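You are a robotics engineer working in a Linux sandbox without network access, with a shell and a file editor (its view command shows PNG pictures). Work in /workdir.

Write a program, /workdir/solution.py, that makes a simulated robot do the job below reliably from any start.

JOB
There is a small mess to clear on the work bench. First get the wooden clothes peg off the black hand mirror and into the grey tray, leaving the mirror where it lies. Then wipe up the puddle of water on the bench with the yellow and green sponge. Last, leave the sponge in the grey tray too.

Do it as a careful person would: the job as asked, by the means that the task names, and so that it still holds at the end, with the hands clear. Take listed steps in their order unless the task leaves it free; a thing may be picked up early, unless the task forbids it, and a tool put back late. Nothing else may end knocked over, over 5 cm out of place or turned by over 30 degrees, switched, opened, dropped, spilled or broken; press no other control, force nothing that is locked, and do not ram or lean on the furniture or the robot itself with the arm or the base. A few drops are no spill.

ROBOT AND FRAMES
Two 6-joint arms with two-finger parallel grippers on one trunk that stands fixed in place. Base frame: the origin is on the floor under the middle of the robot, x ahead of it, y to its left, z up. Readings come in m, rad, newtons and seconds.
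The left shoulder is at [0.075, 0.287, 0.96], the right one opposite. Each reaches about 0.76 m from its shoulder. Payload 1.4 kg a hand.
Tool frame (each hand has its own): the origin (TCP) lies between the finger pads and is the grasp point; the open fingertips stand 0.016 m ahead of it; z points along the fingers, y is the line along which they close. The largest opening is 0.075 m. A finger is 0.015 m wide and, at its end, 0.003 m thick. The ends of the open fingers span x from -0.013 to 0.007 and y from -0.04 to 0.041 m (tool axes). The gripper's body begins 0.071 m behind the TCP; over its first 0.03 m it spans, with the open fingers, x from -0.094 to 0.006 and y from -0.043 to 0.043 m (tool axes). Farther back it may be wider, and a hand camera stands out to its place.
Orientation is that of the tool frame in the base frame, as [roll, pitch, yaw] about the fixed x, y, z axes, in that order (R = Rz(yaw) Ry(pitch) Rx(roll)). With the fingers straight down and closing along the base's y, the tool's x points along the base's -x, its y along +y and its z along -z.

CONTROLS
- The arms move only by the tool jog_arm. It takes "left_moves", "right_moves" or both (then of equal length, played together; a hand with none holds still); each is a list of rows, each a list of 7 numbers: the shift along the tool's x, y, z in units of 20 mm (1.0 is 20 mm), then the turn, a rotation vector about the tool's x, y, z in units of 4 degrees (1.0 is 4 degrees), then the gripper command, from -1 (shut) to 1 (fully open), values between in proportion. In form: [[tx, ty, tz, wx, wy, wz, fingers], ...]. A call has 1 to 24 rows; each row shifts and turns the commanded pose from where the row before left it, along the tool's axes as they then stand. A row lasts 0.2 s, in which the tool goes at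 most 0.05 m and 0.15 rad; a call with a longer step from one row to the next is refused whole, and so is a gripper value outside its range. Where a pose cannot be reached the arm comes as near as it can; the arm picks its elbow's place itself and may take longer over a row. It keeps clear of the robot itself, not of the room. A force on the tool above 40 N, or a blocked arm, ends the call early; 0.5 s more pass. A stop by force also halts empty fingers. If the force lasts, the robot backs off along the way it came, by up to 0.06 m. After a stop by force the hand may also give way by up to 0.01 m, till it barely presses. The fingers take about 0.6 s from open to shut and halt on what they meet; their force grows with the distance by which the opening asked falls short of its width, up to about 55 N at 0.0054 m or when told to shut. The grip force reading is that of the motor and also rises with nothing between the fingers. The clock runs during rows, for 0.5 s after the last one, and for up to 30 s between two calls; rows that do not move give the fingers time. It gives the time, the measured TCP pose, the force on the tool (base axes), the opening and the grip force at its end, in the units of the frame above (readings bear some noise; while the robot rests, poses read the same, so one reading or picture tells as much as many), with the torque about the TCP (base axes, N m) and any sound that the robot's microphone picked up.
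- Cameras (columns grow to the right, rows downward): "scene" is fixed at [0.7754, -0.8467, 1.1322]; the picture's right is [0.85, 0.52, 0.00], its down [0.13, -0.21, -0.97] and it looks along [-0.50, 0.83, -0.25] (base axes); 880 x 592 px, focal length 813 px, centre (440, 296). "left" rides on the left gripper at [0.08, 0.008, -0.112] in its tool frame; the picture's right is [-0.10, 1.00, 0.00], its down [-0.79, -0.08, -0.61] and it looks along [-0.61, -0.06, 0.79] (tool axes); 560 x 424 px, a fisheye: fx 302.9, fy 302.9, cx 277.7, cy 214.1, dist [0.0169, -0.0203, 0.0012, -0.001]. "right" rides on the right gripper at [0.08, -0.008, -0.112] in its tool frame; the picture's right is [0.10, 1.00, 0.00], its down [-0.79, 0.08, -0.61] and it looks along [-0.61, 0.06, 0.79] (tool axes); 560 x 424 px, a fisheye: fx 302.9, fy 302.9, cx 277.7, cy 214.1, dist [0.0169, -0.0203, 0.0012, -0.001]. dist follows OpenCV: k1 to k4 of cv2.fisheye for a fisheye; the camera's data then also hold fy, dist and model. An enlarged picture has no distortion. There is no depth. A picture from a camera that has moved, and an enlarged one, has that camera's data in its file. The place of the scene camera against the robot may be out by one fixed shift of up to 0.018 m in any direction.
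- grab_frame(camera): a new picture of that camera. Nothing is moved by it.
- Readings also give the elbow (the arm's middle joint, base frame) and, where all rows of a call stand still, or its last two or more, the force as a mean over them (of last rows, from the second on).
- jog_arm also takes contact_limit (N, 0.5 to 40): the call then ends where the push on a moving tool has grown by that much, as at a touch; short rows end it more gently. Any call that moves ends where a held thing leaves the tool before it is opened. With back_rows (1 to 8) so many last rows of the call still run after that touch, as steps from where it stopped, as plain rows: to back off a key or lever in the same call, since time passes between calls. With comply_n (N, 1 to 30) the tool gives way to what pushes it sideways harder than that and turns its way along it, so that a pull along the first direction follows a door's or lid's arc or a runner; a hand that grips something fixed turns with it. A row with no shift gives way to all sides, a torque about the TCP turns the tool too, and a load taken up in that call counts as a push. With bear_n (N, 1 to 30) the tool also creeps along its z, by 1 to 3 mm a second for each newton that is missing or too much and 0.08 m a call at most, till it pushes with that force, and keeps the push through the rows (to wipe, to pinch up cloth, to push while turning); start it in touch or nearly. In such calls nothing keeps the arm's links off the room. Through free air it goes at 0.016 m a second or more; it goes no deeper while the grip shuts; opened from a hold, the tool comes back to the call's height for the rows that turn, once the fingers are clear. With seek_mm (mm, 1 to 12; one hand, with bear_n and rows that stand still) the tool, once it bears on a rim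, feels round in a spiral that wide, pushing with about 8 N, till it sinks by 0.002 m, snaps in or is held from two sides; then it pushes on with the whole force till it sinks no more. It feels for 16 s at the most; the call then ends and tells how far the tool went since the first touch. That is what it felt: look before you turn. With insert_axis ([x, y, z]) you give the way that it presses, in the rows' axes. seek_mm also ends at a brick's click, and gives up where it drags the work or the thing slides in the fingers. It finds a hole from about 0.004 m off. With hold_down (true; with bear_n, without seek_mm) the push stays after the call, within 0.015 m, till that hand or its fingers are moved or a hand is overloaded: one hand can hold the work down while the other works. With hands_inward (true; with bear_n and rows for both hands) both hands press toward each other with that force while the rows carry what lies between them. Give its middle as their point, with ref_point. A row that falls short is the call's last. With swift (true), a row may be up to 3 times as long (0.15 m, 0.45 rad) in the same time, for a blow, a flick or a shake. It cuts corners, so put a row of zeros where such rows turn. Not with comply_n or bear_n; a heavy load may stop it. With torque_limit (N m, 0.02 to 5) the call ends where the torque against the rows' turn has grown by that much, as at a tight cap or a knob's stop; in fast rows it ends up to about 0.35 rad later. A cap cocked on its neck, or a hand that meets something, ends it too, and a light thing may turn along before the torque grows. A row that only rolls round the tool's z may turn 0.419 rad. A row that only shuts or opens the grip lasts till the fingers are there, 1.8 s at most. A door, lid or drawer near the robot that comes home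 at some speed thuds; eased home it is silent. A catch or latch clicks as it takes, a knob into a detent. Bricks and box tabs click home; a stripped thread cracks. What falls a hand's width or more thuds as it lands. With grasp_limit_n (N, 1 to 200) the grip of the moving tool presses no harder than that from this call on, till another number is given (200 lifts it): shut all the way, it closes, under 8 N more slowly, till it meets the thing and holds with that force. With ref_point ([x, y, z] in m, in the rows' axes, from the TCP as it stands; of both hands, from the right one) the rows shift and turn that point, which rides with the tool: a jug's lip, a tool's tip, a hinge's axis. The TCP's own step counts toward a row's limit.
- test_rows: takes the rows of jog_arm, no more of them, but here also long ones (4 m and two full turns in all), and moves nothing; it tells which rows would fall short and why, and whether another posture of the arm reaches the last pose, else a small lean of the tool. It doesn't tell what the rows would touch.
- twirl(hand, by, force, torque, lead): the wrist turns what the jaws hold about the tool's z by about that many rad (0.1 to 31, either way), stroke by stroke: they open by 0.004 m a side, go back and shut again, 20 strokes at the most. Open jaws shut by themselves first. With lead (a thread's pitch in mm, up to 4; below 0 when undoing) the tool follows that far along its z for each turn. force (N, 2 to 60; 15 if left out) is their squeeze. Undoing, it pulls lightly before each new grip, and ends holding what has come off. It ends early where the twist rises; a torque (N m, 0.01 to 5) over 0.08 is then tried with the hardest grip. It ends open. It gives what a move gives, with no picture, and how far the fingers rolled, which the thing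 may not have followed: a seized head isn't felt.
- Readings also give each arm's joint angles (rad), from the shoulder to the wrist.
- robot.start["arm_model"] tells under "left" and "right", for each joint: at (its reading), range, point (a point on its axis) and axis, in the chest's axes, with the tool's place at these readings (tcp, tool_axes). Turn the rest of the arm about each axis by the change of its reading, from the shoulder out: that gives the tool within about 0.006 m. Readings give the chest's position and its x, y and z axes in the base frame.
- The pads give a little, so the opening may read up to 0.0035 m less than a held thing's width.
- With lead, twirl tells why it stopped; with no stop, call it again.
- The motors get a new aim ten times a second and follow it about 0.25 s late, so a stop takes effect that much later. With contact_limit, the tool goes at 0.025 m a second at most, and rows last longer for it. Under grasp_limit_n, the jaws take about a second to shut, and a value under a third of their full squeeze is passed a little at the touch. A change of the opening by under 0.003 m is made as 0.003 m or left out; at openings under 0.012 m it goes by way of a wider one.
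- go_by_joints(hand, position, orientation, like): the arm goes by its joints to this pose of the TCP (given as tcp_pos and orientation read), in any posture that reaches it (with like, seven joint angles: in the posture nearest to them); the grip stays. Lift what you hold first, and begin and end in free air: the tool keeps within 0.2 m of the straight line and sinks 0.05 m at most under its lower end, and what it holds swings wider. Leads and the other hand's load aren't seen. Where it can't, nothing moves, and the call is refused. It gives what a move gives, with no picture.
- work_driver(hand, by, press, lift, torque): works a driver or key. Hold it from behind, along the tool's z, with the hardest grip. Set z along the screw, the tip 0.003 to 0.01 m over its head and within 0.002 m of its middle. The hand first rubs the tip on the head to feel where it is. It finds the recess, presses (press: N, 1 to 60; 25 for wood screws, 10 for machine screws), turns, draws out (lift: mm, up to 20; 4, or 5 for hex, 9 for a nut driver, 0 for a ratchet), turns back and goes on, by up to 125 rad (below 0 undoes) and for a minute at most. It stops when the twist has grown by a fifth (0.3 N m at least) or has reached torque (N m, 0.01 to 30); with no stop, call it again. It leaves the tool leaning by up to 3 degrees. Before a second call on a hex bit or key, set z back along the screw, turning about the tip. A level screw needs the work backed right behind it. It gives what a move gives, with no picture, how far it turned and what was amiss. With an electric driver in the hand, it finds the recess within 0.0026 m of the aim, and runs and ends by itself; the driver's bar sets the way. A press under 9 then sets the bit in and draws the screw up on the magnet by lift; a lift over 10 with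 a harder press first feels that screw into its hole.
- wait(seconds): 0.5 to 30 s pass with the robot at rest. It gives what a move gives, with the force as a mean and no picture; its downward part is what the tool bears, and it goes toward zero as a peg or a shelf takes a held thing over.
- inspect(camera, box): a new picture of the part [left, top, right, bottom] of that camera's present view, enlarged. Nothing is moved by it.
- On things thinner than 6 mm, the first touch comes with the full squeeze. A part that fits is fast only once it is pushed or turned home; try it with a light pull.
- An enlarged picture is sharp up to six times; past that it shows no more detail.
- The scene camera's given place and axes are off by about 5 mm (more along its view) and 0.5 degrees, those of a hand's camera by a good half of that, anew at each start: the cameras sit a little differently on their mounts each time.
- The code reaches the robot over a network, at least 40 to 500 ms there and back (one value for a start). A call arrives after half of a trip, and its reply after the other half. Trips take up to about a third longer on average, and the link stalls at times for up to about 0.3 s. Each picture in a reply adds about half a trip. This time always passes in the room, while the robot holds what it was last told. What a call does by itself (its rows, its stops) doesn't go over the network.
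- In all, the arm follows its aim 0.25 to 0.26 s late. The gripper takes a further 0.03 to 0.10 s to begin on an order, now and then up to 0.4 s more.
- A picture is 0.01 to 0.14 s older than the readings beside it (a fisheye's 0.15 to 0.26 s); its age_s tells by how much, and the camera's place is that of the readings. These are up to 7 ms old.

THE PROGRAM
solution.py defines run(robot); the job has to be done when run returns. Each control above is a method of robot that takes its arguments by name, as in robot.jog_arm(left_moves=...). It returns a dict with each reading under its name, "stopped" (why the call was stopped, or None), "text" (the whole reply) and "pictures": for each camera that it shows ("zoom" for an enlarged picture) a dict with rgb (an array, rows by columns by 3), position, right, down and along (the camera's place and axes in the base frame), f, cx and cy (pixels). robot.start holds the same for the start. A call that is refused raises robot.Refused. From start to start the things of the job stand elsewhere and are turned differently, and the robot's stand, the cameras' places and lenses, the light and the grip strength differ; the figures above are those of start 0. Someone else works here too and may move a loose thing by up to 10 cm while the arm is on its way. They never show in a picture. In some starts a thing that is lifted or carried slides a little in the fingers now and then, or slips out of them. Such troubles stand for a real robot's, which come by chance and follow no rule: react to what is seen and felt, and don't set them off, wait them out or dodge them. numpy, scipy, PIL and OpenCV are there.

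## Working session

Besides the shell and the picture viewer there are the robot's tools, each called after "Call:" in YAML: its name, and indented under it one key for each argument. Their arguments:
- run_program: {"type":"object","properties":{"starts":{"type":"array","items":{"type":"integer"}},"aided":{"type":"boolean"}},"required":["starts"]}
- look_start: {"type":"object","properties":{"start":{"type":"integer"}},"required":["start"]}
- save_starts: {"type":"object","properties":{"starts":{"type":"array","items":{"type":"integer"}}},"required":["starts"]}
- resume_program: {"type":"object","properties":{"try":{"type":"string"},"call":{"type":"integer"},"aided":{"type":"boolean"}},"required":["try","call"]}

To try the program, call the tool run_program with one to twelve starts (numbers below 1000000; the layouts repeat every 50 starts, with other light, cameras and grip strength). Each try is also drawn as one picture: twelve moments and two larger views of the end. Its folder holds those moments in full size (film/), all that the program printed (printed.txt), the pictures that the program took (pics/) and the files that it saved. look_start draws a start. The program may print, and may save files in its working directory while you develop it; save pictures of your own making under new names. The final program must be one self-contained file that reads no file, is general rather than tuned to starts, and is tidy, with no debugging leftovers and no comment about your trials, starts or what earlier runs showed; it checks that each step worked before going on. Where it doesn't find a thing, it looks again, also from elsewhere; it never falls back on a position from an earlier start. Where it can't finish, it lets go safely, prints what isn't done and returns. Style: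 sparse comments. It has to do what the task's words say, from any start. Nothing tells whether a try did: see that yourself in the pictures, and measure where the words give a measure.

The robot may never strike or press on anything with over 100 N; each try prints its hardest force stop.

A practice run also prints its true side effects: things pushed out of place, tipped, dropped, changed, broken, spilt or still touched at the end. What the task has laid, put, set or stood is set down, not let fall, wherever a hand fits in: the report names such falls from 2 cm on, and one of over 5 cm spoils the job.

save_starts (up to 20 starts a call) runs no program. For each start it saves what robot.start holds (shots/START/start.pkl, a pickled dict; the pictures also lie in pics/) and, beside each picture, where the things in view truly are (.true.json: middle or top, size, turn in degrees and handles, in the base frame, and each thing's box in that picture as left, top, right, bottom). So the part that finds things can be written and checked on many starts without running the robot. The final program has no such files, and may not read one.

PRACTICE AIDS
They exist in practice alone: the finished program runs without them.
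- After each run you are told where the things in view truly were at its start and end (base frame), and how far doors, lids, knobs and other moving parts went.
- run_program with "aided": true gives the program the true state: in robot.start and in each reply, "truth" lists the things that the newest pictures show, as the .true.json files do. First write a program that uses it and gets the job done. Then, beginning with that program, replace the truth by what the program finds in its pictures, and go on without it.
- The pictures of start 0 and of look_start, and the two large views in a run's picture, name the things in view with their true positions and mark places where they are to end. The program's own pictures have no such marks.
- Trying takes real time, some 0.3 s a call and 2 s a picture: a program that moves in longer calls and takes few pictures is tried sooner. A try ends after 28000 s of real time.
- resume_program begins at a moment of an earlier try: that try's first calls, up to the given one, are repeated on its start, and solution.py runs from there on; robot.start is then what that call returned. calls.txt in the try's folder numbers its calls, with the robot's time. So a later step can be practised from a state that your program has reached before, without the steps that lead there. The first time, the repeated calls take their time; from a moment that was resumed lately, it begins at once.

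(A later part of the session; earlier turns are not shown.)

Call:
run_program:
  starts: [0,3,4,6,7,14,16,21,25,26,27,28]
  aided: true

```text
start 0: the program ran to its end; ended at 24 s after 22 calls; force stops 0; side effects: sponge was laid on the spill, not wiped over it; picture: runs/007_start0/film.png
truly, at the start (base frame, m): clothes peg middle [0.496, -0.2, 0.817], turned -90.0 degrees; tray middle [0.481, 0.242, 0.808], turned 106.0 degrees; sponge middle [0.599, -0.017, 0.816]; hand mirror middle [0.5, -0.2, 0.806], turned -90.0 degrees; labelled spray trigger middle [0.442, 0.167, 0.978], turned to -0.0 degrees (shut 0.0, open 22.0); labelled spray head middle [0.46, 0.174, 0.91], turned 23.0 degrees; labelled spray bottle middle [0.465, 0.177, 0.886], turned 23.0 degrees; beige jaw middle [0.504, -0.196, 0.817], turned to -0.0 degrees (shut 0.0, open 16.0)
truly, at the end (base frame, m): clothes peg middle [0.496, -0.2, 0.817], turned -90.0 degrees; tray middle [0.481, 0.242, 0.808], turned 106.0 degrees; sponge middle [0.599, -0.017, 0.816]; hand mirror middle [0.5, -0.2, 0.806], turned -90.0 degrees; labelled spray bottle middle [0.465, 0.177, 0.886], turned 23.0 degrees; beige jaw middle [0.504, -0.196, 0.817], turned to -0.0 degrees (shut 0.0, open 16.0); labelled spray head middle [0.46, 0.174, 0.91], turned 23.0 degrees; labelled spray trigger middle [0.442, 0.167, 0.978], turned to -0.0 degrees (shut 0.0, open 22.0); top left drawer middle [0.59, 0.135, 0.667], slid to 0.0 (shut 0.0, open 0.4); cleaning cloth middle [0.759, -0.288, 0.809], its own corners [[0.7, -0.189, 0.802], [0.699, -0.205, 0.807], [0.684, -0.204, 0.81], [0.709, -0.193, 0.816]], 29% lying open; squeegee middle [0.79, 0.24, 0.812], turned -2.0 degrees; middle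 left drawer middle [0.588, 0.135, 0.468], slid to 0.0 (shut 0.0, open 0.4)
truly, parts that move: labelled spray trigger turns from 0 (shut) to 22 (open) degrees: -0 at the start, -0 to -0 on the way, -0 at the end; beige jaw turns from 0 (shut) to 16 (open) degrees: -0 at the start, -0 to -0 on the way, -0 at the end; top left drawer slides from 0 (shut) to 400 (open) mm: 0 at the start, 0 to 0 on the way, 0 at the end; left cupboard door turns from 0 (shut) to 95 (open) degrees: 0 at the start, 0 to 0 on the way, 0 at the end; middle left drawer slides from 0 (shut) to 400 (open) mm: 0 at the start, 0 to 0 on the way, 0 at the end

start 3: the program ran to its end; ended at 27 s after 22 calls; force stops 0; side effects: sponge was laid on the spill, not wiped over it; picture: runs/007_start3/film.png
truly, at the start (base frame, m): clothes peg middle [0.496, -0.1, 0.817], turned -90.0 degrees; tray middle [0.48, 0.303, 0.808], turned 1.0 degrees; sponge middle [0.636, 0.08, 0.816]; hand mirror middle [0.5, -0.1, 0.806], turned -90.0 degrees; labelled spray head middle [0.42, 0.341, 0.91], turned -82.0 degrees; labelled spray bottle middle [0.421, 0.335, 0.886], turned -82.0 degrees; beige jaw middle [0.504, -0.096, 0.817], turned to -0.0 degrees (shut 0.0, open 16.0); top left drawer middle [0.59, 0.235, 0.667], slid to 0.0 (shut 0.0, open 0.4)
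truly, at the end (base frame, m): clothes peg middle [0.496, -0.1, 0.817], turned -90.0 degrees; tray middle [0.48, 0.303, 0.808], turned 1.0 degrees; sponge middle [0.636, 0.08, 0.816]; hand mirror middle [0.5, -0.1, 0.806], turned -90.0 degrees; beige jaw middle [0.504, -0.096, 0.817], turned to -0.0 degrees (shut 0.0, open 16.0); top left drawer middle [0.59, 0.235, 0.667], slid to 0.0 (shut 0.0, open 0.4); labelled spray bottle middle [0.421, 0.335, 0.886], turned -82.0 degrees; cleaning cloth middle [0.759, -0.188, 0.809], its own corners [[0.7, -0.089, 0.802], [0.699, -0.105, 0.807], [0.684, -0.104, 0.81], [0.709, -0.093, 0.816]], 29% lying open; labelled spray head middle [0.42, 0.341, 0.91], turned -82.0 degrees; labelled spray trigger middle [0.417, 0.36, 0.978], turned to -0.0 degrees (shut 0.0, open 22.0); squeegee middle [0.79, 0.34, 0.812], turned -2.0 degrees; mug middle [1.02, 0.07, 0.847], turned 60.0 degrees; basin plug middle [0.99, -0.07, 0.815], turned -90.0 degrees; middle left drawer middle [0.588, 0.235, 0.468], slid to 0.0 (shut 0.0, open 0.4); refill bottle middle [1.02, 0.25, 0.894], turned -90.0 degrees
truly, parts that move: beige jaw turns from 0 (shut) to 16 (open) degrees: -0 at the start, -0 to -0 on the way, -0 at the end; top left drawer slides from 0 (shut) to 400 (open) mm: 0 at the start, 0 to 0 on the way, 0 at the end; labelled spray trigger turns from 0 (shut) to 22 (open) degrees: -0 at the start, -0 to -0 on the way, -0 at the end; left cupboard door turns from 0 (shut) to 95 (open) degrees: 0 at the start, 0 to 0 on the way, 0 at the end; middle left drawer slides from 0 (shut) to 400 (open) mm: 0 at the start, 0 to 0 on the way, 0 at the end

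start 4: the program ran to its end; ended at 26 s after 20 calls; force stops 0; side effects: sponge was laid on the spill, not wiped over it; picture: runs/007_start4/film.png
truly, at the start (base frame, m): clothes peg middle [0.446, -0.15, 0.817], turned -90.0 degrees; tray middle [0.47, 0.24, 0.808], turned -90.0 degrees; sponge middle [0.572, -0.013, 0.816]; hand mirror middle [0.45, -0.15, 0.806], turned -90.0 degrees; labelled spray head middle [0.509, 0.299, 0.91], turned -173.0 degrees; labelled spray trigger middle [0.528, 0.301, 0.978], turned to -0.0 degrees (shut 0.0, open 22.0); labelled spray bottle middle [0.503, 0.298, 0.886], turned -173.0 degrees; beige jaw middle [0.454, -0.146, 0.817], turned to -0.0 degrees (shut 0.0, open 16.0); top left drawer middle [0.54, 0.185, 0.667], slid to 0.0 (shut 0.0, open 0.4)
truly, at the end (base frame, m): clothes peg middle [0.446, -0.15, 0.817], turned -90.0 degrees; tray middle [0.47, 0.24, 0.808], turned -90.0 degrees; sponge middle [0.572, -0.013, 0.816]; hand mirror middle [0.45, -0.15, 0.806], turned -90.0 degrees; beige jaw middle [0.454, -0.146, 0.817], turned to -0.0 degrees (shut 0.0, open 16.0); labelled spray head middle [0.509, 0.299, 0.91], turned -173.0 degrees; cleaning cloth middle [0.709, -0.238, 0.809], its own corners [[0.65, -0.139, 0.802], [0.649, -0.155, 0.807], [0.634, -0.154, 0.81], [0.659, -0.143, 0.816]], 29% lying open; labelled spray trigger middle [0.528, 0.301, 0.978], turned to -0.0 degrees (shut 0.0, open 22.0); labelled spray bottle middle [0.503, 0.298, 0.886], turned -173.0 degrees; top left drawer middle [0.54, 0.185, 0.667], slid to 0.0 (shut 0.0, open 0.4); basin plug middle [0.94, -0.12, 0.815], turned -90.0 degrees; mug middle [0.97, 0.02, 0.847], turned 60.0 degrees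; squeegee middle [0.74, 0.29, 0.812], turned -2.0 degrees; cleaning cloth middle [0.689, -0.446, 0.806], its own corners [[0.636, -0.374, 0.802], [0.632, -0.385, 0.802], [0.632, -0.383, 0.806], [0.641, -0.376, 0.807]], 27% lying open
truly, parts that move: labelled spray trigger turns from 0 (shut) to 22 (open) degrees: -0 at the start, -0 to -0 on the way, -0 at the end; beige jaw turns from 0 (shut) to 16 (open) degrees: -0 at the start, -0 to -0 on the way, -0 at the end; top left drawer slides from 0 (shut) to 400 (open) mm: 0 at the start, 0 to 0 on the way, 0 at the end; left cupboard door turns from 0 (shut) to 95 (open) degrees: 0 at the start, 0 to 0 on the way, 0 at the end

start 6: the program ran to its end; ended at 29 s after 22 calls; force stops 0; side effects: sponge was laid on the spill, not wiped over it; picture: runs/007_start6/film.png
truly, at the start (base frame, m): clothes peg middle [0.496, -0.1, 0.817], turned -90.0 degrees; tray middle [0.481, 0.351, 0.808], turned -174.0 degrees; sponge middle [0.642, 0.051, 0.816]; hand mirror middle [0.5, -0.1, 0.806], turned -90.0 degrees; labelled spray trigger middle [0.549, 0.3, 0.978], turned to -0.0 degrees (shut 0.0, open 22.0); labelled spray head middle [0.544, 0.319, 0.91], turned 103.0 degrees; labelled spray bottle middle [0.543, 0.325, 0.886], turned 103.0 degrees; beige jaw middle [0.504, -0.096, 0.817], turned to -0.0 degrees (shut 0.0, open 16.0)
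truly, at the end (base frame, m): clothes peg middle [0.496, -0.1, 0.817], turned -90.0 degrees; tray middle [0.481, 0.351, 0.808], turned -174.0 degrees; sponge middle [0.642, 0.051, 0.816]; hand mirror middle [0.5, -0.1, 0.806], turned -90.0 degrees; beige jaw middle [0.504, -0.096, 0.817], turned to -0.0 degrees (shut 0.0, open 16.0); labelled spray trigger middle [0.549, 0.3, 0.978], turned to -0.0 degrees (shut 0.0, open 22.0); labelled spray bottle middle [0.543, 0.325, 0.886], turned 103.0 degrees; labelled spray head middle [0.544, 0.319, 0.91], turned 103.0 degrees; top left drawer middle [0.59, 0.235, 0.667], slid to 0.0 (shut 0.0, open 0.4); cleaning cloth middle [0.759, -0.188, 0.809], its own corners [[0.7, -0.09, 0.802], [0.699, -0.105, 0.807], [0.684, -0.104, 0.81], [0.709, -0.093, 0.816]], 29% lying open; squeegee middle [0.79, 0.34, 0.812], turned -2.0 degrees; mug middle [1.02, 0.07, 0.847], turned 60.0 degrees; basin plug middle [0.99, -0.07, 0.815], turned -90.0 degrees; refill bottle middle [1.02, 0.25, 0.894], turned -90.0 degrees
truly, parts that move: labelled spray trigger turns from 0 (shut) to 22 (open) degrees: -0 at the start, -0 to -0 on the way, -0 at the end; beige jaw turns from 0 (shut) to 16 (open) degrees: -0 at the start, -0 to -0 on the way, -0 at the end; top left drawer slides from 0 (shut) to 400 (open) mm: 0 at the start, 0 to 0 on the way, 0 at the end; left cupboard door turns from 0 (shut) to 95 (open) degrees: 0 at the start, 0 to 0 on the way, 0 at the end

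start 7: the program ran to its end; ended at 25 s after 20 calls; force stops 0; side effects: sponge was laid on the spill, not wiped over it; picture: runs/007_start7/film.png
truly, at the start (base frame, m): clothes peg middle [0.446, -0.15, 0.817], turned -90.0 degrees; tray middle [0.457, 0.216, 0.808], turned 179.0 degrees; sponge middle [0.574, -0.116, 0.816]; hand mirror middle [0.45, -0.15, 0.806], turned -90.0 degrees; labelled spray trigger middle [0.517, 0.157, 0.978], turned to -0.0 degrees (shut 0.0, open 22.0); labelled spray head middle [0.515, 0.176, 0.91], turned 96.0 degrees; labelled spray bottle middle [0.515, 0.182, 0.886], turned 96.0 degrees; beige jaw middle [0.454, -0.146, 0.817], turned to -0.0 degrees (shut 0.0, open 16.0); top left drawer middle [0.54, 0.185, 0.667], slid to 0.0 (shut 0.0, open 0.4)
truly, at the end (base frame, m): clothes peg middle [0.446, -0.15, 0.817], turned -90.0 degrees; tray middle [0.457, 0.216, 0.808], turned 179.0 degrees; sponge middle [0.574, -0.116, 0.816]; hand mirror middle [0.45, -0.15, 0.806], turned -90.0 degrees; beige jaw middle [0.454, -0.146, 0.817], turned to -0.0 degrees (shut 0.0, open 16.0); cleaning cloth middle [0.709, -0.238, 0.809], its own corners [[0.65, -0.139, 0.802], [0.649, -0.155, 0.807], [0.634, -0.154, 0.81], [0.659, -0.143, 0.816]], 29% lying open; labelled spray trigger middle [0.517, 0.157, 0.978], turned to -0.0 degrees (shut 0.0, open 22.0); labelled spray bottle middle [0.515, 0.182, 0.886], turned 96.0 degrees; labelled spray head middle [0.515, 0.176, 0.91], turned 96.0 degrees; top left drawer middle [0.54, 0.185, 0.667], slid to 0.0 (shut 0.0, open 0.4); cleaning cloth middle [0.689, -0.446, 0.806], its own corners [[0.636, -0.374, 0.802], [0.632, -0.385, 0.802], [0.632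, -0.383, 0.806], [0.641, -0.376, 0.807]], 27% lying open; basin plug middle [0.94, -0.12, 0.815], turned -90.0 degrees; mug middle [0.97, 0.02, 0.847], turned 60.0 degrees
truly, parts that move: labelled spray trigger turns from 0 (shut) to 22 (open) degrees: -0 at the start, -0 to -0 on the way, -0 at the end; beige jaw turns from 0 (shut) to 16 (open) degrees: -0 at the start, -0 to -0 on the way, -0 at the end; top left drawer slides from 0 (shut) to 400 (open) mm: 0 at the start, 0 to 0 on the way, 0 at the end; left cupboard door turns from 0 (shut) to 95 (open) degrees: 0 at the start, 0 to 0 on the way, 0 at the end

start 14: the program ran to its end; ended at 26 s after 21 calls; force stops 0; side effects: sponge was laid on the spill, not wiped over it; picture: runs/007_start14/film.png
truly, at the start (base frame, m): clothes peg middle [0.496, -0.15, 0.817], turned -90.0 degrees; tray middle [0.485, 0.279, 0.808], turned 116.0 degrees; sponge middle [0.625, -0.05, 0.816]; hand mirror middle [0.5, -0.15, 0.806], turned -90.0 degrees; labelled spray trigger middle [0.46, 0.198, 0.978], turned to -0.0 degrees (shut 0.0, open 22.0); labelled spray head middle [0.476, 0.209, 0.91], turned 33.0 degrees; labelled spray bottle middle [0.481, 0.212, 0.886], turned 33.0 degrees; beige jaw middle [0.504, -0.146, 0.817], turned to -0.0 degrees (shut 0.0, open 16.0)
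truly, at the end (base frame, m): clothes peg middle [0.496, -0.15, 0.817], turned -90.0 degrees; tray middle [0.485, 0.279, 0.808], turned 116.0 degrees; sponge middle [0.625, -0.05, 0.816]; hand mirror middle [0.5, -0.15, 0.806], turned -90.0 degrees; beige jaw middle [0.504, -0.146, 0.817], turned to -0.0 degrees (shut 0.0, open 16.0); cleaning cloth middle [0.759, -0.238, 0.809], its own corners [[0.7, -0.14, 0.802], [0.699, -0.155, 0.807], [0.684, -0.154, 0.81], [0.709, -0.143, 0.816]], 29% lying open; labelled spray trigger middle [0.46, 0.198, 0.978], turned to -0.0 degrees (shut 0.0, open 22.0); labelled spray head middle [0.476, 0.209, 0.91], turned 33.0 degrees; labelled spray bottle middle [0.481, 0.212, 0.886], turned 33.0 degrees; top left drawer middle [0.59, 0.185, 0.667], slid to 0.0 (shut 0.0, open 0.4); basin plug middle [0.99, -0.12, 0.815], turned -90.0 degrees; mug middle [1.02, 0.02, 0.847], turned 60.0 degrees; squeegee middle [0.79, 0.29, 0.812], turned -2.0 degrees; cleaning cloth middle [0.739, -0.446, 0.806], its own corners [[0.686, -0.375, 0.802], [0.682, -0.385, 0.802], [0.682, -0.383, 0.806], [0.691, -0.376, 0.807]], 27% lying open
truly, parts that move: labelled spray trigger turns from 0 (shut) to 22 (open) degrees: -0 at the start, -0 to -0 on the way, -0 at the end; beige jaw turns from 0 (shut) to 16 (open) degrees: -0 at the start, -0 to -0 on the way, -0 at the end; top left drawer slides from 0 (shut) to 400 (open) mm: 0 at the start, 0 to 0 on the way, 0 at the end; left cupboard door turns from 0 (shut) to 95 (open) degrees: 0 at the start, 0 to 0 on the way, 0 at the end

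start 16: the program ran to its end; ended at 25 s after 22 calls; force stops 0; side effects: sponge was laid on the spill, not wiped over it; picture: runs/007_start16/film.png
truly, at the start (base frame, m): clothes peg middle [0.446, -0.15, 0.817], turned -90.0 degrees; tray middle [0.425, 0.252, 0.808], turned 88.0 degrees; sponge middle [0.593, -0.018, 0.816]; hand mirror middle [0.45, -0.15, 0.806], turned -90.0 degrees; labelled spray trigger middle [0.365, 0.193, 0.978], turned to -0.0 degrees (shut 0.0, open 22.0); labelled spray head middle [0.384, 0.195, 0.91], turned 5.0 degrees; labelled spray bottle middle [0.39, 0.195, 0.886], turned 5.0 degrees; beige jaw middle [0.454, -0.146, 0.817], turned to -0.0 degrees (shut 0.0, open 16.0); top left drawer middle [0.54, 0.185, 0.667], slid to 0.0 (shut 0.0, open 0.4)
truly, at the end (base frame, m): clothes peg middle [0.446, -0.15, 0.817], turned -90.0 degrees; tray middle [0.425, 0.252, 0.808], turned 88.0 degrees; sponge middle [0.593, -0.018, 0.816]; hand mirror middle [0.45, -0.15, 0.806], turned -90.0 degrees; beige jaw middle [0.454, -0.146, 0.817], turned to -0.0 degrees (shut 0.0, open 16.0); labelled spray bottle middle [0.39, 0.195, 0.886], turned 5.0 degrees; cleaning cloth middle [0.709, -0.238, 0.809], its own corners [[0.65, -0.14, 0.802], [0.649, -0.155, 0.807], [0.634, -0.154, 0.81], [0.659, -0.143, 0.816]], 29% lying open; labelled spray head middle [0.384, 0.195, 0.91], turned 5.0 degrees; top left drawer middle [0.54, 0.185, 0.667], slid to 0.0 (shut 0.0, open 0.4); labelled spray trigger middle [0.365, 0.193, 0.978], turned to -0.0 degrees (shut 0.0, open 22.0); squeegee middle [0.74, 0.29, 0.812], turned -2.0 degrees; basin plug middle [0.94, -0.12, 0.815], turned -90.0 degrees; mug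 middle [0.97, 0.02, 0.847], turned 60.0 degrees; cleaning cloth middle [0.689, -0.446, 0.806], its own corners [[0.636, -0.375, 0.802], [0.632, -0.385, 0.802], [0.632, -0.383, 0.806], [0.641, -0.376, 0.807]], 27% lying open
truly, parts that move: labelled spray trigger turns from 0 (shut) to 22 (open) degrees: -0 at the start, -0 to -0 on the way, -0 at the end; beige jaw turns from 0 (shut) to 16 (open) degrees: -0 at the start, -0 to -0 on the way, -0 at the end; top left drawer slides from 0 (shut) to 400 (open) mm: 0 at the start, 0 to 0 on the way, 0 at the end; left cupboard door turns from 0 (shut) to 95 (open) degrees: 0 at the start, 0 to 0 on the way, 0 at the end

start 21: the program ran to its end; ended at 23 s after 20 calls; force stops 0; side effects: sponge was laid on the spill, not wiped over it; picture: runs/007_start21/film.png
truly, at the start (base frame, m): clothes peg middle [0.446, -0.2, 0.817], turned -90.0 degrees; tray middle [0.445, 0.222, 0.808], turned 161.0 degrees; sponge middle [0.59, -0.125, 0.816]; hand mirror middle [0.45, -0.2, 0.806], turned -90.0 degrees; labelled spray trigger middle [0.484, 0.147, 0.978], turned to -0.0 degrees (shut 0.0, open 22.0); labelled spray head middle [0.488, 0.165, 0.91], turned 78.0 degrees; labelled spray bottle middle [0.489, 0.171, 0.886], turned 78.0 degrees; beige jaw middle [0.454, -0.196, 0.817], turned to -0.0 degrees (shut 0.0, open 16.0); top left drawer middle [0.54, 0.135, 0.667], slid to 0.0 (shut 0.0, open 0.4)
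truly, at the end (base frame, m): clothes peg middle [0.446, -0.2, 0.817], turned -90.0 degrees; tray middle [0.445, 0.222, 0.808], turned 161.0 degrees; sponge middle [0.59, -0.125, 0.816]; hand mirror middle [0.45, -0.2, 0.806], turned -90.0 degrees; beige jaw middle [0.454, -0.196, 0.817], turned to -0.0 degrees (shut 0.0, open 16.0); cleaning cloth middle [0.709, -0.288, 0.809], its own corners [[0.65, -0.19, 0.802], [0.649, -0.205, 0.807], [0.634, -0.204, 0.81], [0.659, -0.193, 0.816]], 29% lying open; labelled spray head middle [0.488, 0.165, 0.91], turned 78.0 degrees; labelled spray trigger middle [0.484, 0.147, 0.978], turned to -0.0 degrees (shut 0.0, open 22.0); labelled spray bottle middle [0.489, 0.171, 0.886], turned 78.0 degrees; top left drawer middle [0.54, 0.135, 0.667], slid to 0.0 (shut 0.0, open 0.4); basin plug middle [0.94, -0.17, 0.815], turned -90.0 degrees; cleaning cloth middle [0.689, -0.496, 0.806], its own corners [[0.636, -0.425, 0.802], [0.632, -0.435, 0.802], [0.632, -0.433, 0.806], [0.641, -0.426, 0.807]], 27% lying open; mug middle [0.97, -0.03, 0.847], turned 60.0 degrees
truly, parts that move: labelled spray trigger turns from 0 (shut) to 22 (open) degrees: -0 at the start, -0 to -0 on the way, -0 at the end; beige jaw turns from 0 (shut) to 16 (open) degrees: -0 at the start, -0 to -0 on the way, -0 at the end; top left drawer slides from 0 (shut) to 400 (open) mm: 0 at the start, 0 to 0 on the way, 0 at the end; left cupboard door turns from 0 (shut) to 95 (open) degrees: 0 at the start, 0 to 0 on the way, 0 at the end

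start 25: the program ran to its end; ended at 29 s after 20 calls; force stops 0; side effects: sponge was laid on the spill, not wiped over it; picture: runs/007_start25/film.png
truly, at the start (base frame, m): clothes peg middle [0.496, -0.25, 0.817], turned -90.0 degrees; tray middle [0.489, 0.19, 0.808], turned 14.0 degrees; sponge middle [0.613, -0.144, 0.816]; hand mirror middle [0.5, -0.25, 0.806], turned -90.0 degrees; labelled spray head middle [0.422, 0.213, 0.91], turned -69.0 degrees; labelled spray bottle middle [0.424, 0.208, 0.886], turned -69.0 degrees; beige jaw middle [0.504, -0.246, 0.817], turned to -0.0 degrees (shut 0.0, open 16.0)
truly, at the end (base frame, m): clothes peg middle [0.496, -0.25, 0.817], turned -90.0 degrees; tray middle [0.489, 0.19, 0.808], turned 14.0 degrees; sponge middle [0.613, -0.144, 0.816]; hand mirror middle [0.5, -0.25, 0.806], turned -90.0 degrees; beige jaw middle [0.504, -0.246, 0.817], turned to -0.0 degrees (shut 0.0, open 16.0); labelled spray trigger middle [0.415, 0.231, 0.978], turned to -0.0 degrees (shut 0.0, open 22.0); labelled spray head middle [0.422, 0.213, 0.91], turned -69.0 degrees; cleaning cloth middle [0.759, -0.338, 0.809], its own corners [[0.7, -0.24, 0.802], [0.699, -0.255, 0.807], [0.684, -0.254, 0.81], [0.709, -0.243, 0.816]], 29% lying open; labelled spray bottle middle [0.424, 0.208, 0.886], turned -69.0 degrees; top left drawer middle [0.59, 0.085, 0.667], slid to 0.0 (shut 0.0, open 0.4); basin plug middle [0.99, -0.22, 0.815], turned -90.0 degrees; cleaning cloth middle [0.739, -0.546, 0.806], its own corners [[0.686, -0.475, 0.802], [0.682, -0.485, 0.802], [0.682, -0.483, 0.806], [0.691, -0.476, 0.807]], 27% lying open; mug middle [1.02, -0.08, 0.847], turned 60.0 degrees; squeegee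 middle [0.79, 0.19, 0.812], turned -2.0 degrees
truly, parts that move: beige jaw turns from 0 (shut) to 16 (open) degrees: -0 at the start, -0 to -0 on the way, -0 at the end; labelled spray trigger turns from 0 (shut) to 22 (open) degrees: -0 at the start, -0 to -0 on the way, -0 at the end; top left drawer slides from 0 (shut) to 400 (open) mm: 0 at the start, 0 to 0 on the way, 0 at the end; left cupboard door turns from 0 (shut) to 95 (open) degrees: 0 at the start, 0 to 0 on the way, 0 at the end

start 26: the program ran to its end; ended at 25 s after 20 calls; force stops 0; side effects: sponge was laid on the spill, not wiped over it; picture: runs/007_start26/film.png
truly, at the start (base frame, m): clothes peg middle [0.446, -0.2, 0.817], turned -90.0 degrees; tray middle [0.47, 0.223, 0.808], turned 92.0 degrees; sponge middle [0.579, -0.111, 0.816]; hand mirror middle [0.45, -0.2, 0.806], turned -90.0 degrees; labelled spray trigger middle [0.415, 0.159, 0.978], turned to -0.0 degrees (shut 0.0, open 22.0); labelled spray head middle [0.433, 0.162, 0.91], turned 9.0 degrees; labelled spray bottle middle [0.439, 0.163, 0.886], turned 9.0 degrees; beige jaw middle [0.454, -0.196, 0.817], turned to -0.0 degrees (shut 0.0, open 16.0); top left drawer middle [0.54, 0.135, 0.667], slid to 0.0 (shut 0.0, open 0.4)
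truly, at the end (base frame, m): clothes peg middle [0.446, -0.2, 0.817], turned -90.0 degrees; tray middle [0.47, 0.223, 0.808], turned 92.0 degrees; sponge middle [0.579, -0.111, 0.816]; hand mirror middle [0.45, -0.2, 0.806], turned -90.0 degrees; beige jaw middle [0.454, -0.196, 0.817], turned to -0.0 degrees (shut 0.0, open 16.0); cleaning cloth middle [0.709, -0.288, 0.809], its own corners [[0.65, -0.189, 0.802], [0.649, -0.205, 0.807], [0.634, -0.204, 0.81], [0.659, -0.193, 0.816]], 29% lying open; labelled spray trigger middle [0.415, 0.159, 0.978], turned to -0.0 degrees (shut 0.0, open 22.0); labelled spray head middle [0.433, 0.162, 0.91], turned 9.0 degrees; labelled spray bottle middle [0.439, 0.163, 0.886], turned 9.0 degrees; top left drawer middle [0.54, 0.135, 0.667], slid to 0.0 (shut 0.0, open 0.4); basin plug middle [0.94, -0.17, 0.815], turned -90.0 degrees; mug middle [0.97, -0.03, 0.847], turned 60.0 degrees; squeegee middle [0.74, 0.24, 0.812], turned -2.0 degrees; cleaning cloth middle [0.689, -0.496, 0.806], its own corners [[0.636, -0.424, 0.802], [0.632, -0.435, 0.802], [0.632, -0.433, 0.806], [0.641, -0.426, 0.807]], 27% lying open
truly, parts that move: labelled spray trigger turns from 0 (shut) to 22 (open) degrees: -0 at the start, -0 to -0 on the way, -0 at the end; beige jaw turns from 0 (shut) to 16 (open) degrees: -0 at the start, -0 to -0 on the way, -0 at the end; top left drawer slides from 0 (shut) to 400 (open) mm: 0 at the start, 0 to 0 on the way, 0 at the end; left cupboard door turns from 0 (shut) to 95 (open) degrees: 0 at the start, 0 to 0 on the way, 0 at the end

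start 27: the program ran to its end; ended at 28 s after 22 calls; force stops 0; side effects: sponge was laid on the spill, not wiped over it; picture: runs/007_start27/film.png
truly, at the start (base frame, m): clothes peg middle [0.496, -0.15, 0.817], turned -90.0 degrees; tray middle [0.501, 0.255, 0.808], turned -5.0 degrees; sponge middle [0.608, 0.048, 0.816]; hand mirror middle [0.5, -0.15, 0.806], turned -90.0 degrees; labelled spray head middle [0.445, 0.299, 0.91], turned -88.0 degrees; labelled spray trigger middle [0.444, 0.318, 0.978], turned to -0.0 degrees (shut 0.0, open 22.0); labelled spray bottle middle [0.445, 0.293, 0.886], turned -88.0 degrees; beige jaw middle [0.504, -0.146, 0.817], turned to -0.0 degrees (shut 0.0, open 16.0); top left drawer middle [0.59, 0.185, 0.667], slid to 0.0 (shut 0.0, open 0.4)
truly, at the end (base frame, m): clothes peg middle [0.496, -0.15, 0.817], turned -90.0 degrees; tray middle [0.501, 0.255, 0.808], turned -5.0 degrees; sponge middle [0.608, 0.048, 0.816]; hand mirror middle [0.5, -0.15, 0.806], turned -90.0 degrees; beige jaw middle [0.504, -0.146, 0.817], turned to -0.0 degrees (shut 0.0, open 16.0); top left drawer middle [0.59, 0.185, 0.667], slid to 0.0 (shut 0.0, open 0.4); labelled spray bottle middle [0.445, 0.293, 0.886], turned -88.0 degrees; labelled spray head middle [0.445, 0.299, 0.91], turned -88.0 degrees; labelled spray trigger middle [0.444, 0.318, 0.978], turned to -0.0 degrees (shut 0.0, open 22.0); cleaning cloth middle [0.759, -0.238, 0.809], its own corners [[0.7, -0.139, 0.802], [0.699, -0.155, 0.807], [0.684, -0.154, 0.81], [0.709, -0.143, 0.816]], 29% lying open; squeegee middle [0.79, 0.29, 0.812], turned -2.0 degrees; mug middle [1.02, 0.02, 0.847], turned 60.0 degrees
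truly, parts that move: labelled spray trigger turns from 0 (shut) to 22 (open) degrees: -0 at the start, -0 to -0 on the way, -0 at the end; beige jaw turns from 0 (shut) to 16 (open) degrees: -0 at the start, -0 to -0 on the way, -0 at the end; top left drawer slides from 0 (shut) to 400 (open) mm: 0 at the start, 0 to 0 on the way, 0 at the end; left cupboard door turns from 0 (shut) to 95 (open) degrees: 0 at the start, 0 to 0 on the way, 0 at the end

start 28: the program ran to its end; ended at 26 s after 22 calls; force stops 0; side effects: sponge was laid on the spill, not wiped over it; picture: runs/007_start28/film.png
truly, at the start (base frame, m): clothes peg middle [0.446, -0.1, 0.817], turned -90.0 degrees; tray middle [0.444, 0.308, 0.808], turned 19.0 degrees; sponge middle [0.583, 0.066, 0.816]; hand mirror middle [0.45, -0.1, 0.806], turned -90.0 degrees; labelled spray head middle [0.375, 0.325, 0.91], turned -64.0 degrees; labelled spray trigger middle [0.367, 0.342, 0.978], turned to -0.0 degrees (shut 0.0, open 22.0); labelled spray bottle middle [0.378, 0.32, 0.886], turned -64.0 degrees; beige jaw middle [0.454, -0.096, 0.817], turned to -0.0 degrees (shut 0.0, open 16.0); top left drawer middle [0.54, 0.235, 0.667], slid to 0.0 (shut 0.0, open 0.4); cleaning cloth middle [0.689, -0.396, 0.806], its own corners [[0.636, -0.325, 0.802], [0.632, -0.335, 0.802], [0.632, -0.333, 0.806], [0.641, -0.326, 0.807]], 27% lying open
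truly, at the end (base frame, m): clothes peg middle [0.446, -0.1, 0.817], turned -90.0 degrees; tray middle [0.444, 0.308, 0.808], turned 19.0 degrees; sponge middle [0.583, 0.066, 0.816]; hand mirror middle [0.45, -0.1, 0.806], turned -90.0 degrees; beige jaw middle [0.454, -0.096, 0.817], turned to -0.0 degrees (shut 0.0, open 16.0); top left drawer middle [0.54, 0.235, 0.667], slid to 0.0 (shut 0.0, open 0.4); cleaning cloth middle [0.709, -0.188, 0.809], its own corners [[0.65, -0.09, 0.802], [0.649, -0.105, 0.807], [0.634, -0.104, 0.81], [0.659, -0.093, 0.816]], 29% lying open; labelled spray bottle middle [0.378, 0.32, 0.886], turned -64.0 degrees; labelled spray head middle [0.375, 0.325, 0.91], turned -64.0 degrees; labelled spray trigger middle [0.367, 0.342, 0.978], turned to -0.0 degrees (shut 0.0, open 22.0); squeegee middle [0.74, 0.34, 0.812], turned -2.0 degrees; mug middle [0.97, 0.07, 0.847], turned 60.0 degrees; basin plug middle [0.94, -0.07, 0.815], turned -90.0 degrees; cleaning cloth middle [0.689, -0.396, 0.806], its own corners [[0.636, -0.325, 0.802], [0.632, -0.335, 0.802], [0.632, -0.333, 0.806], [0.641, -0.326, 0.807]], 27% lying open
truly, parts that move: labelled spray trigger turns from 0 (shut) to 22 (open) degrees: -0 at the start, -0 to -0 on the way, -0 at the end; beige jaw turns from 0 (shut) to 16 (open) degrees: -0 at the start, -0 to -0 on the way, -0 at the end; top left drawer slides from 0 (shut) to 400 (open) mm: 0 at the start, 0 to 0 on the way, 0 at the end; left cupboard door turns from 0 (shut) to 95 (open) degrees: 0 at the start, 0 to 0 on the way, 0 at the end
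```

```bash
cd /workdir; ls; ls dev runs tmp | head -120; cat dev/lib.py; cat dev/vis.py
```

```text
dev
pics
runs
shots
solution.py
start0
tmp
dev:
__pycache__
aid.py
gt.py
lib.py
sheet.py
shots.py
vis.py

runs:
003_start0
004_start2
004_start20
004_start3
004_start5
005_start1
006_start14
007_start0
007_start14
007_start16
007_start21
007_start25
007_start26
007_start27
007_start28
007_start3
007_start4
007_start6
007_start7

tmp:
gm_left.npy
gm_right.npy
kin.py
m0.png
m1.png
mont.py
t.py
import numpy as np, pickle, cv2
from scipy.spatial.transform import Rotation as Rot
np.set_printoptions(precision=4,suppress=True,linewidth=170)
def rv(v): return Rot.from_rotvec(v).as_matrix()
def log(R): return Rot.from_matrix(R).as_rotvec()
def rz(a): return rv([0,0,a])
DOWN=np.diag([-1.,1,-1])
def ori(yaw,pitch=0,roll=0):
    """yaw: heading the camera looks; pitch>0 fingers point forward; roll>0 fingers point left"""
    return rz(yaw)@rv([0,-pitch,0])@rv([roll,0,0])@DOWN
L1,L2A,L2B,L3,LZ,LX=0.264,0.245,0.06,0.074,0.1664,0.044
L2=np.hypot(L2A,L2B); BEND=np.arctan2(L2B,L2A)
RNG=np.array([[-2.58,3.0],[-1.535,2.059],[0.035,3.054],[-1.535,1.535],[0.035,3.106],[-2.059,2.059]])
def ik(side,p,R):
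    s=1 if side=='left' else -1
    b=np.array([0.06,0.3*s,0.96]); W=p-LZ*R[:,2]-LX*R[:,0]; d=W-b
    az=np.arctan2(d[1],d[0]); er=np.array([np.cos(az),np.sin(az),0]); n=np.array([-er[1],er[0],0])
    z=R[:,2]; a=np.arctan2(z@er,z[2])
    if a<0: a+=2*np.pi
    r=d@er-0.02-L3*np.sin(a); h=d[2]-L3*np.cos(a); D=np.hypot(r,h)
    c=(D*D-L1*L1-L2*L2)/(2*L1*L2)
    if abs(c)>1: return None,D
    e=np.arccos(c); q2=np.arctan2(r,h)-np.arctan2(L2*np.sin(e),L1+L2*np.cos(e)); q3=e+BEND; q4=a-q2-q3
    a5=-np.cos(a)*er+np.sin(a)*np.array([0,0,1.])
    q5=np.arcsin(z@n); x0=-a5; q6=np.arctan2(np.cross(x0,R[:,0])@z,x0@R[:,0])
    return np.array([-s*az,q2,q3,q4,np.pi/2+s*q5,-s*q6]),D
def ok(side,p,R,m=0.05,dmax=0.508):
    q,D=ik(side,p,R)
    return q is not None and D<dmax and (q>RNG[:,0]+m).all() and (q<RNG[:,1]-m).all()
class Arm:
    def __init__(s,robot,side):
        s.rb=robot; s.side=side; s.g=1.; s.take(robot.start); s.cp,s.cR=s.p.copy(),s.R.copy()
    def take(s,r):
        s.r=r; s.p=np.array(r[s.side+'_tcp_pos']); s.R=Rot.from_euler('xyz',r[s.side+'_orientation']).as_matrix()
        s.F=np.array(r[s.side+'_contact_force']); s.gap=r[s.side+'_finger_gap']; s.q=np.array(r[s.side+'_joint angles'])[[0,1,3,4,5,6]]
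        return r
    def joints(s,p,R):
        q,_=ik(s.side,np.array(p),R)
        r=s.rb.go_by_joints(hand=s.side,position=[float(v) for v in p],orientation=[float(v) for v in Rot.from_matrix(R).as_euler('xyz')],like=[float(v) for v in np.insert(q,2,0)])
        s.cp,s.cR=np.array(p,float),R.copy(); return s.take(r)
    def rows(s,way,step=0.03,g=None):
        if g is not None: s.g=g
        rows=[]; p,R=s.cp,s.cR
        for p1,R1 in way:
            p1=np.array(p1,float); R1=R if R1 is None else R1
            w=log(R.T@R1); n=int(max(1,np.ceil(np.linalg.norm(p1-p)/step),np.ceil(np.linalg.norm(w)/0.12))); d=(p1-p)/n
            for i in range(n):
                rows.append([*map(float,R.T@d/0.02),*map(float,w/n/np.radians(4)),float(s.g)]); R=R@rv(w/n)
            p=p1
        s.cp,s.cR=p,R
        return rows
    def path(s,way,step=0.03,g=None,**kw):
        rows=s.rows(way,step,g)
        for i in range(0,len(rows),24):
            r=s.take(s.rb.jog_arm(**{s.side+'_moves':rows[i:i+24]},**kw))
            if r['stopped']: print('STOP',r['stopped']); break
        return r
    def move(s,p,R=None,**kw): return s.path([(p,R)],**kw)
    def grip(s,g,**kw):
        s.g=g; return s.take(s.rb.jog_arm(**{s.side+'_moves':[[0,0,0,0,0,0,float(g)]]},**kw))
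    def reach(s,p,R=None,tol=0.0015,n=4,**kw):
        p=np.array(p,float); s.move(p,R,**kw)
        for i in range(n):
            e=p-s.p
            if np.linalg.norm(e)<tol: break
            s.move(s.cp+e)
    def show(s,tag): print(tag,s.r['clock'],'p',s.p,'lag',np.round((s.cp-s.p)*1000,1),'rot',np.round(np.degrees(log(s.cR@s.R.T)),1),'F',s.F,'gap',s.gap,s.r[s.side+'_finger_force'])
def thing(r,name):
    for t in r['truth']:
        if t['name']==name: return t
import numpy as np, cv2
from lib import rv, log
def cam_of(pic):
    R=np.stack([pic['right'],pic['down'],pic['along']],1); u,_,vt=np.linalg.svd(R)
    return np.array(pic['position'],float),u@vt
def project(pic,P,c=None,R=None):
    if c is None: c,R=cam_of(pic)
    X=(P-c)@R
    if pic.get('model')=='fisheye':
        r=np.hypot(X[...,0],X[...,1])+1e-12; t=np.arctan2(r,X[...,2]); k=pic['dist']; t2=t*t
        s=np.where(t<1.35,t*(1+t2*(k[0]+t2*(k[1]+t2*(k[2]+t2*k[3])))),9)/r
    else: s=1/np.maximum(X[...,2],1e-6)
    return np.stack([pic['cx']+pic['f']*X[...,0]*s,pic['cy']+pic.get('fy',pic['f'])*X[...,1]*s],-1)
def ortho(pic,z,x0,x1,y0,y1,res=0.001,c=None,R=None):
    """rows: x descending, cols: y descending"""
    xs=np.arange(x1,x0,-res); ys=np.arange(y1,y0,-res)
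    P=np.stack([*np.meshgrid(xs,ys,indexing='ij'),np.full((len(xs),len(ys)),z)],-1)
    uv=(project(pic,P,c,R)-0.5).astype(np.float32)
    return cv2.remap(pic['rgb'],uv[...,0],uv[...,1],cv2.INTER_CUBIC)
def rrect(cx,cy,yaw,L,W,r,z,n=6,m=8):
    pts=[];nr=[]
    for k,(sx,sy) in enumerate([(1,1),(-1,1),(-1,-1),(1,-1)]):
        for a in np.linspace(0,np.pi/2,n)+k*np.pi/2:
            pts.append([sx*(L/2-r)+r*np.cos(a),sy*(W/2-r)+r*np.sin(a)]); nr.append([np.cos(a),np.sin(a)])
        a=(k+1)*np.pi/2; sx2,sy2=[(1,1),(-1,1),(-1,-1),(1,-1)][(k+1)%4]
        p0=np.array(pts[-1]); p1=np.array([sx2*(L/2-r)+r*np.cos(a),sy2*(W/2-r)+r*np.sin(a)])
        for t in np.linspace(0,1,m+2)[1:-1]: pts.append(p0+(p1-p0)*t); nr.append([np.cos(a),np.sin(a)])
    Q=np.array([[np.cos(yaw),np.sin(yaw)],[-np.sin(yaw),np.cos(yaw)]])
    p=np.array(pts)@Q+[cx,cy]; nr=np.array(nr)@Q
    return np.c_[p,np.full(len(p),z)],np.c_[nr,np.zeros(len(p))]
def sponge_pose(t):
    c=np.array(t['corners'])[:,:2]; e=[c[1]-c[0],c[2]-c[1]]; e=max(e,key=np.linalg.norm)
    return t['centre'][0],t['centre'][1],np.arctan2(e[1],e[0])
def outlines(T):
    m=T['hand mirror']['centre']; tr=T['tray']; pg=T['clothes peg']['centre']
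    return dict(disc=rrect(m[0],m[1]-0.06,0,0.115,0.115,0.0574,0.808,10,0),
      handle=rrect(m[0],m[1]+0.06,np.pi/2,0.115,0.024,0.0119,0.806,3,5),
      sponge=rrect(*sponge_pose(T['sponge']),0.096,0.066,0.006,0.832,2,6),
      tray=rrect(*tr['centre'][:2],np.radians(tr['yaw']),0.255,0.205,0.025,0.816,4,10),
      peg=rrect(m[0],pg[1],np.pi/2,0.072,0.015,0.001,0.822,1,4))
```

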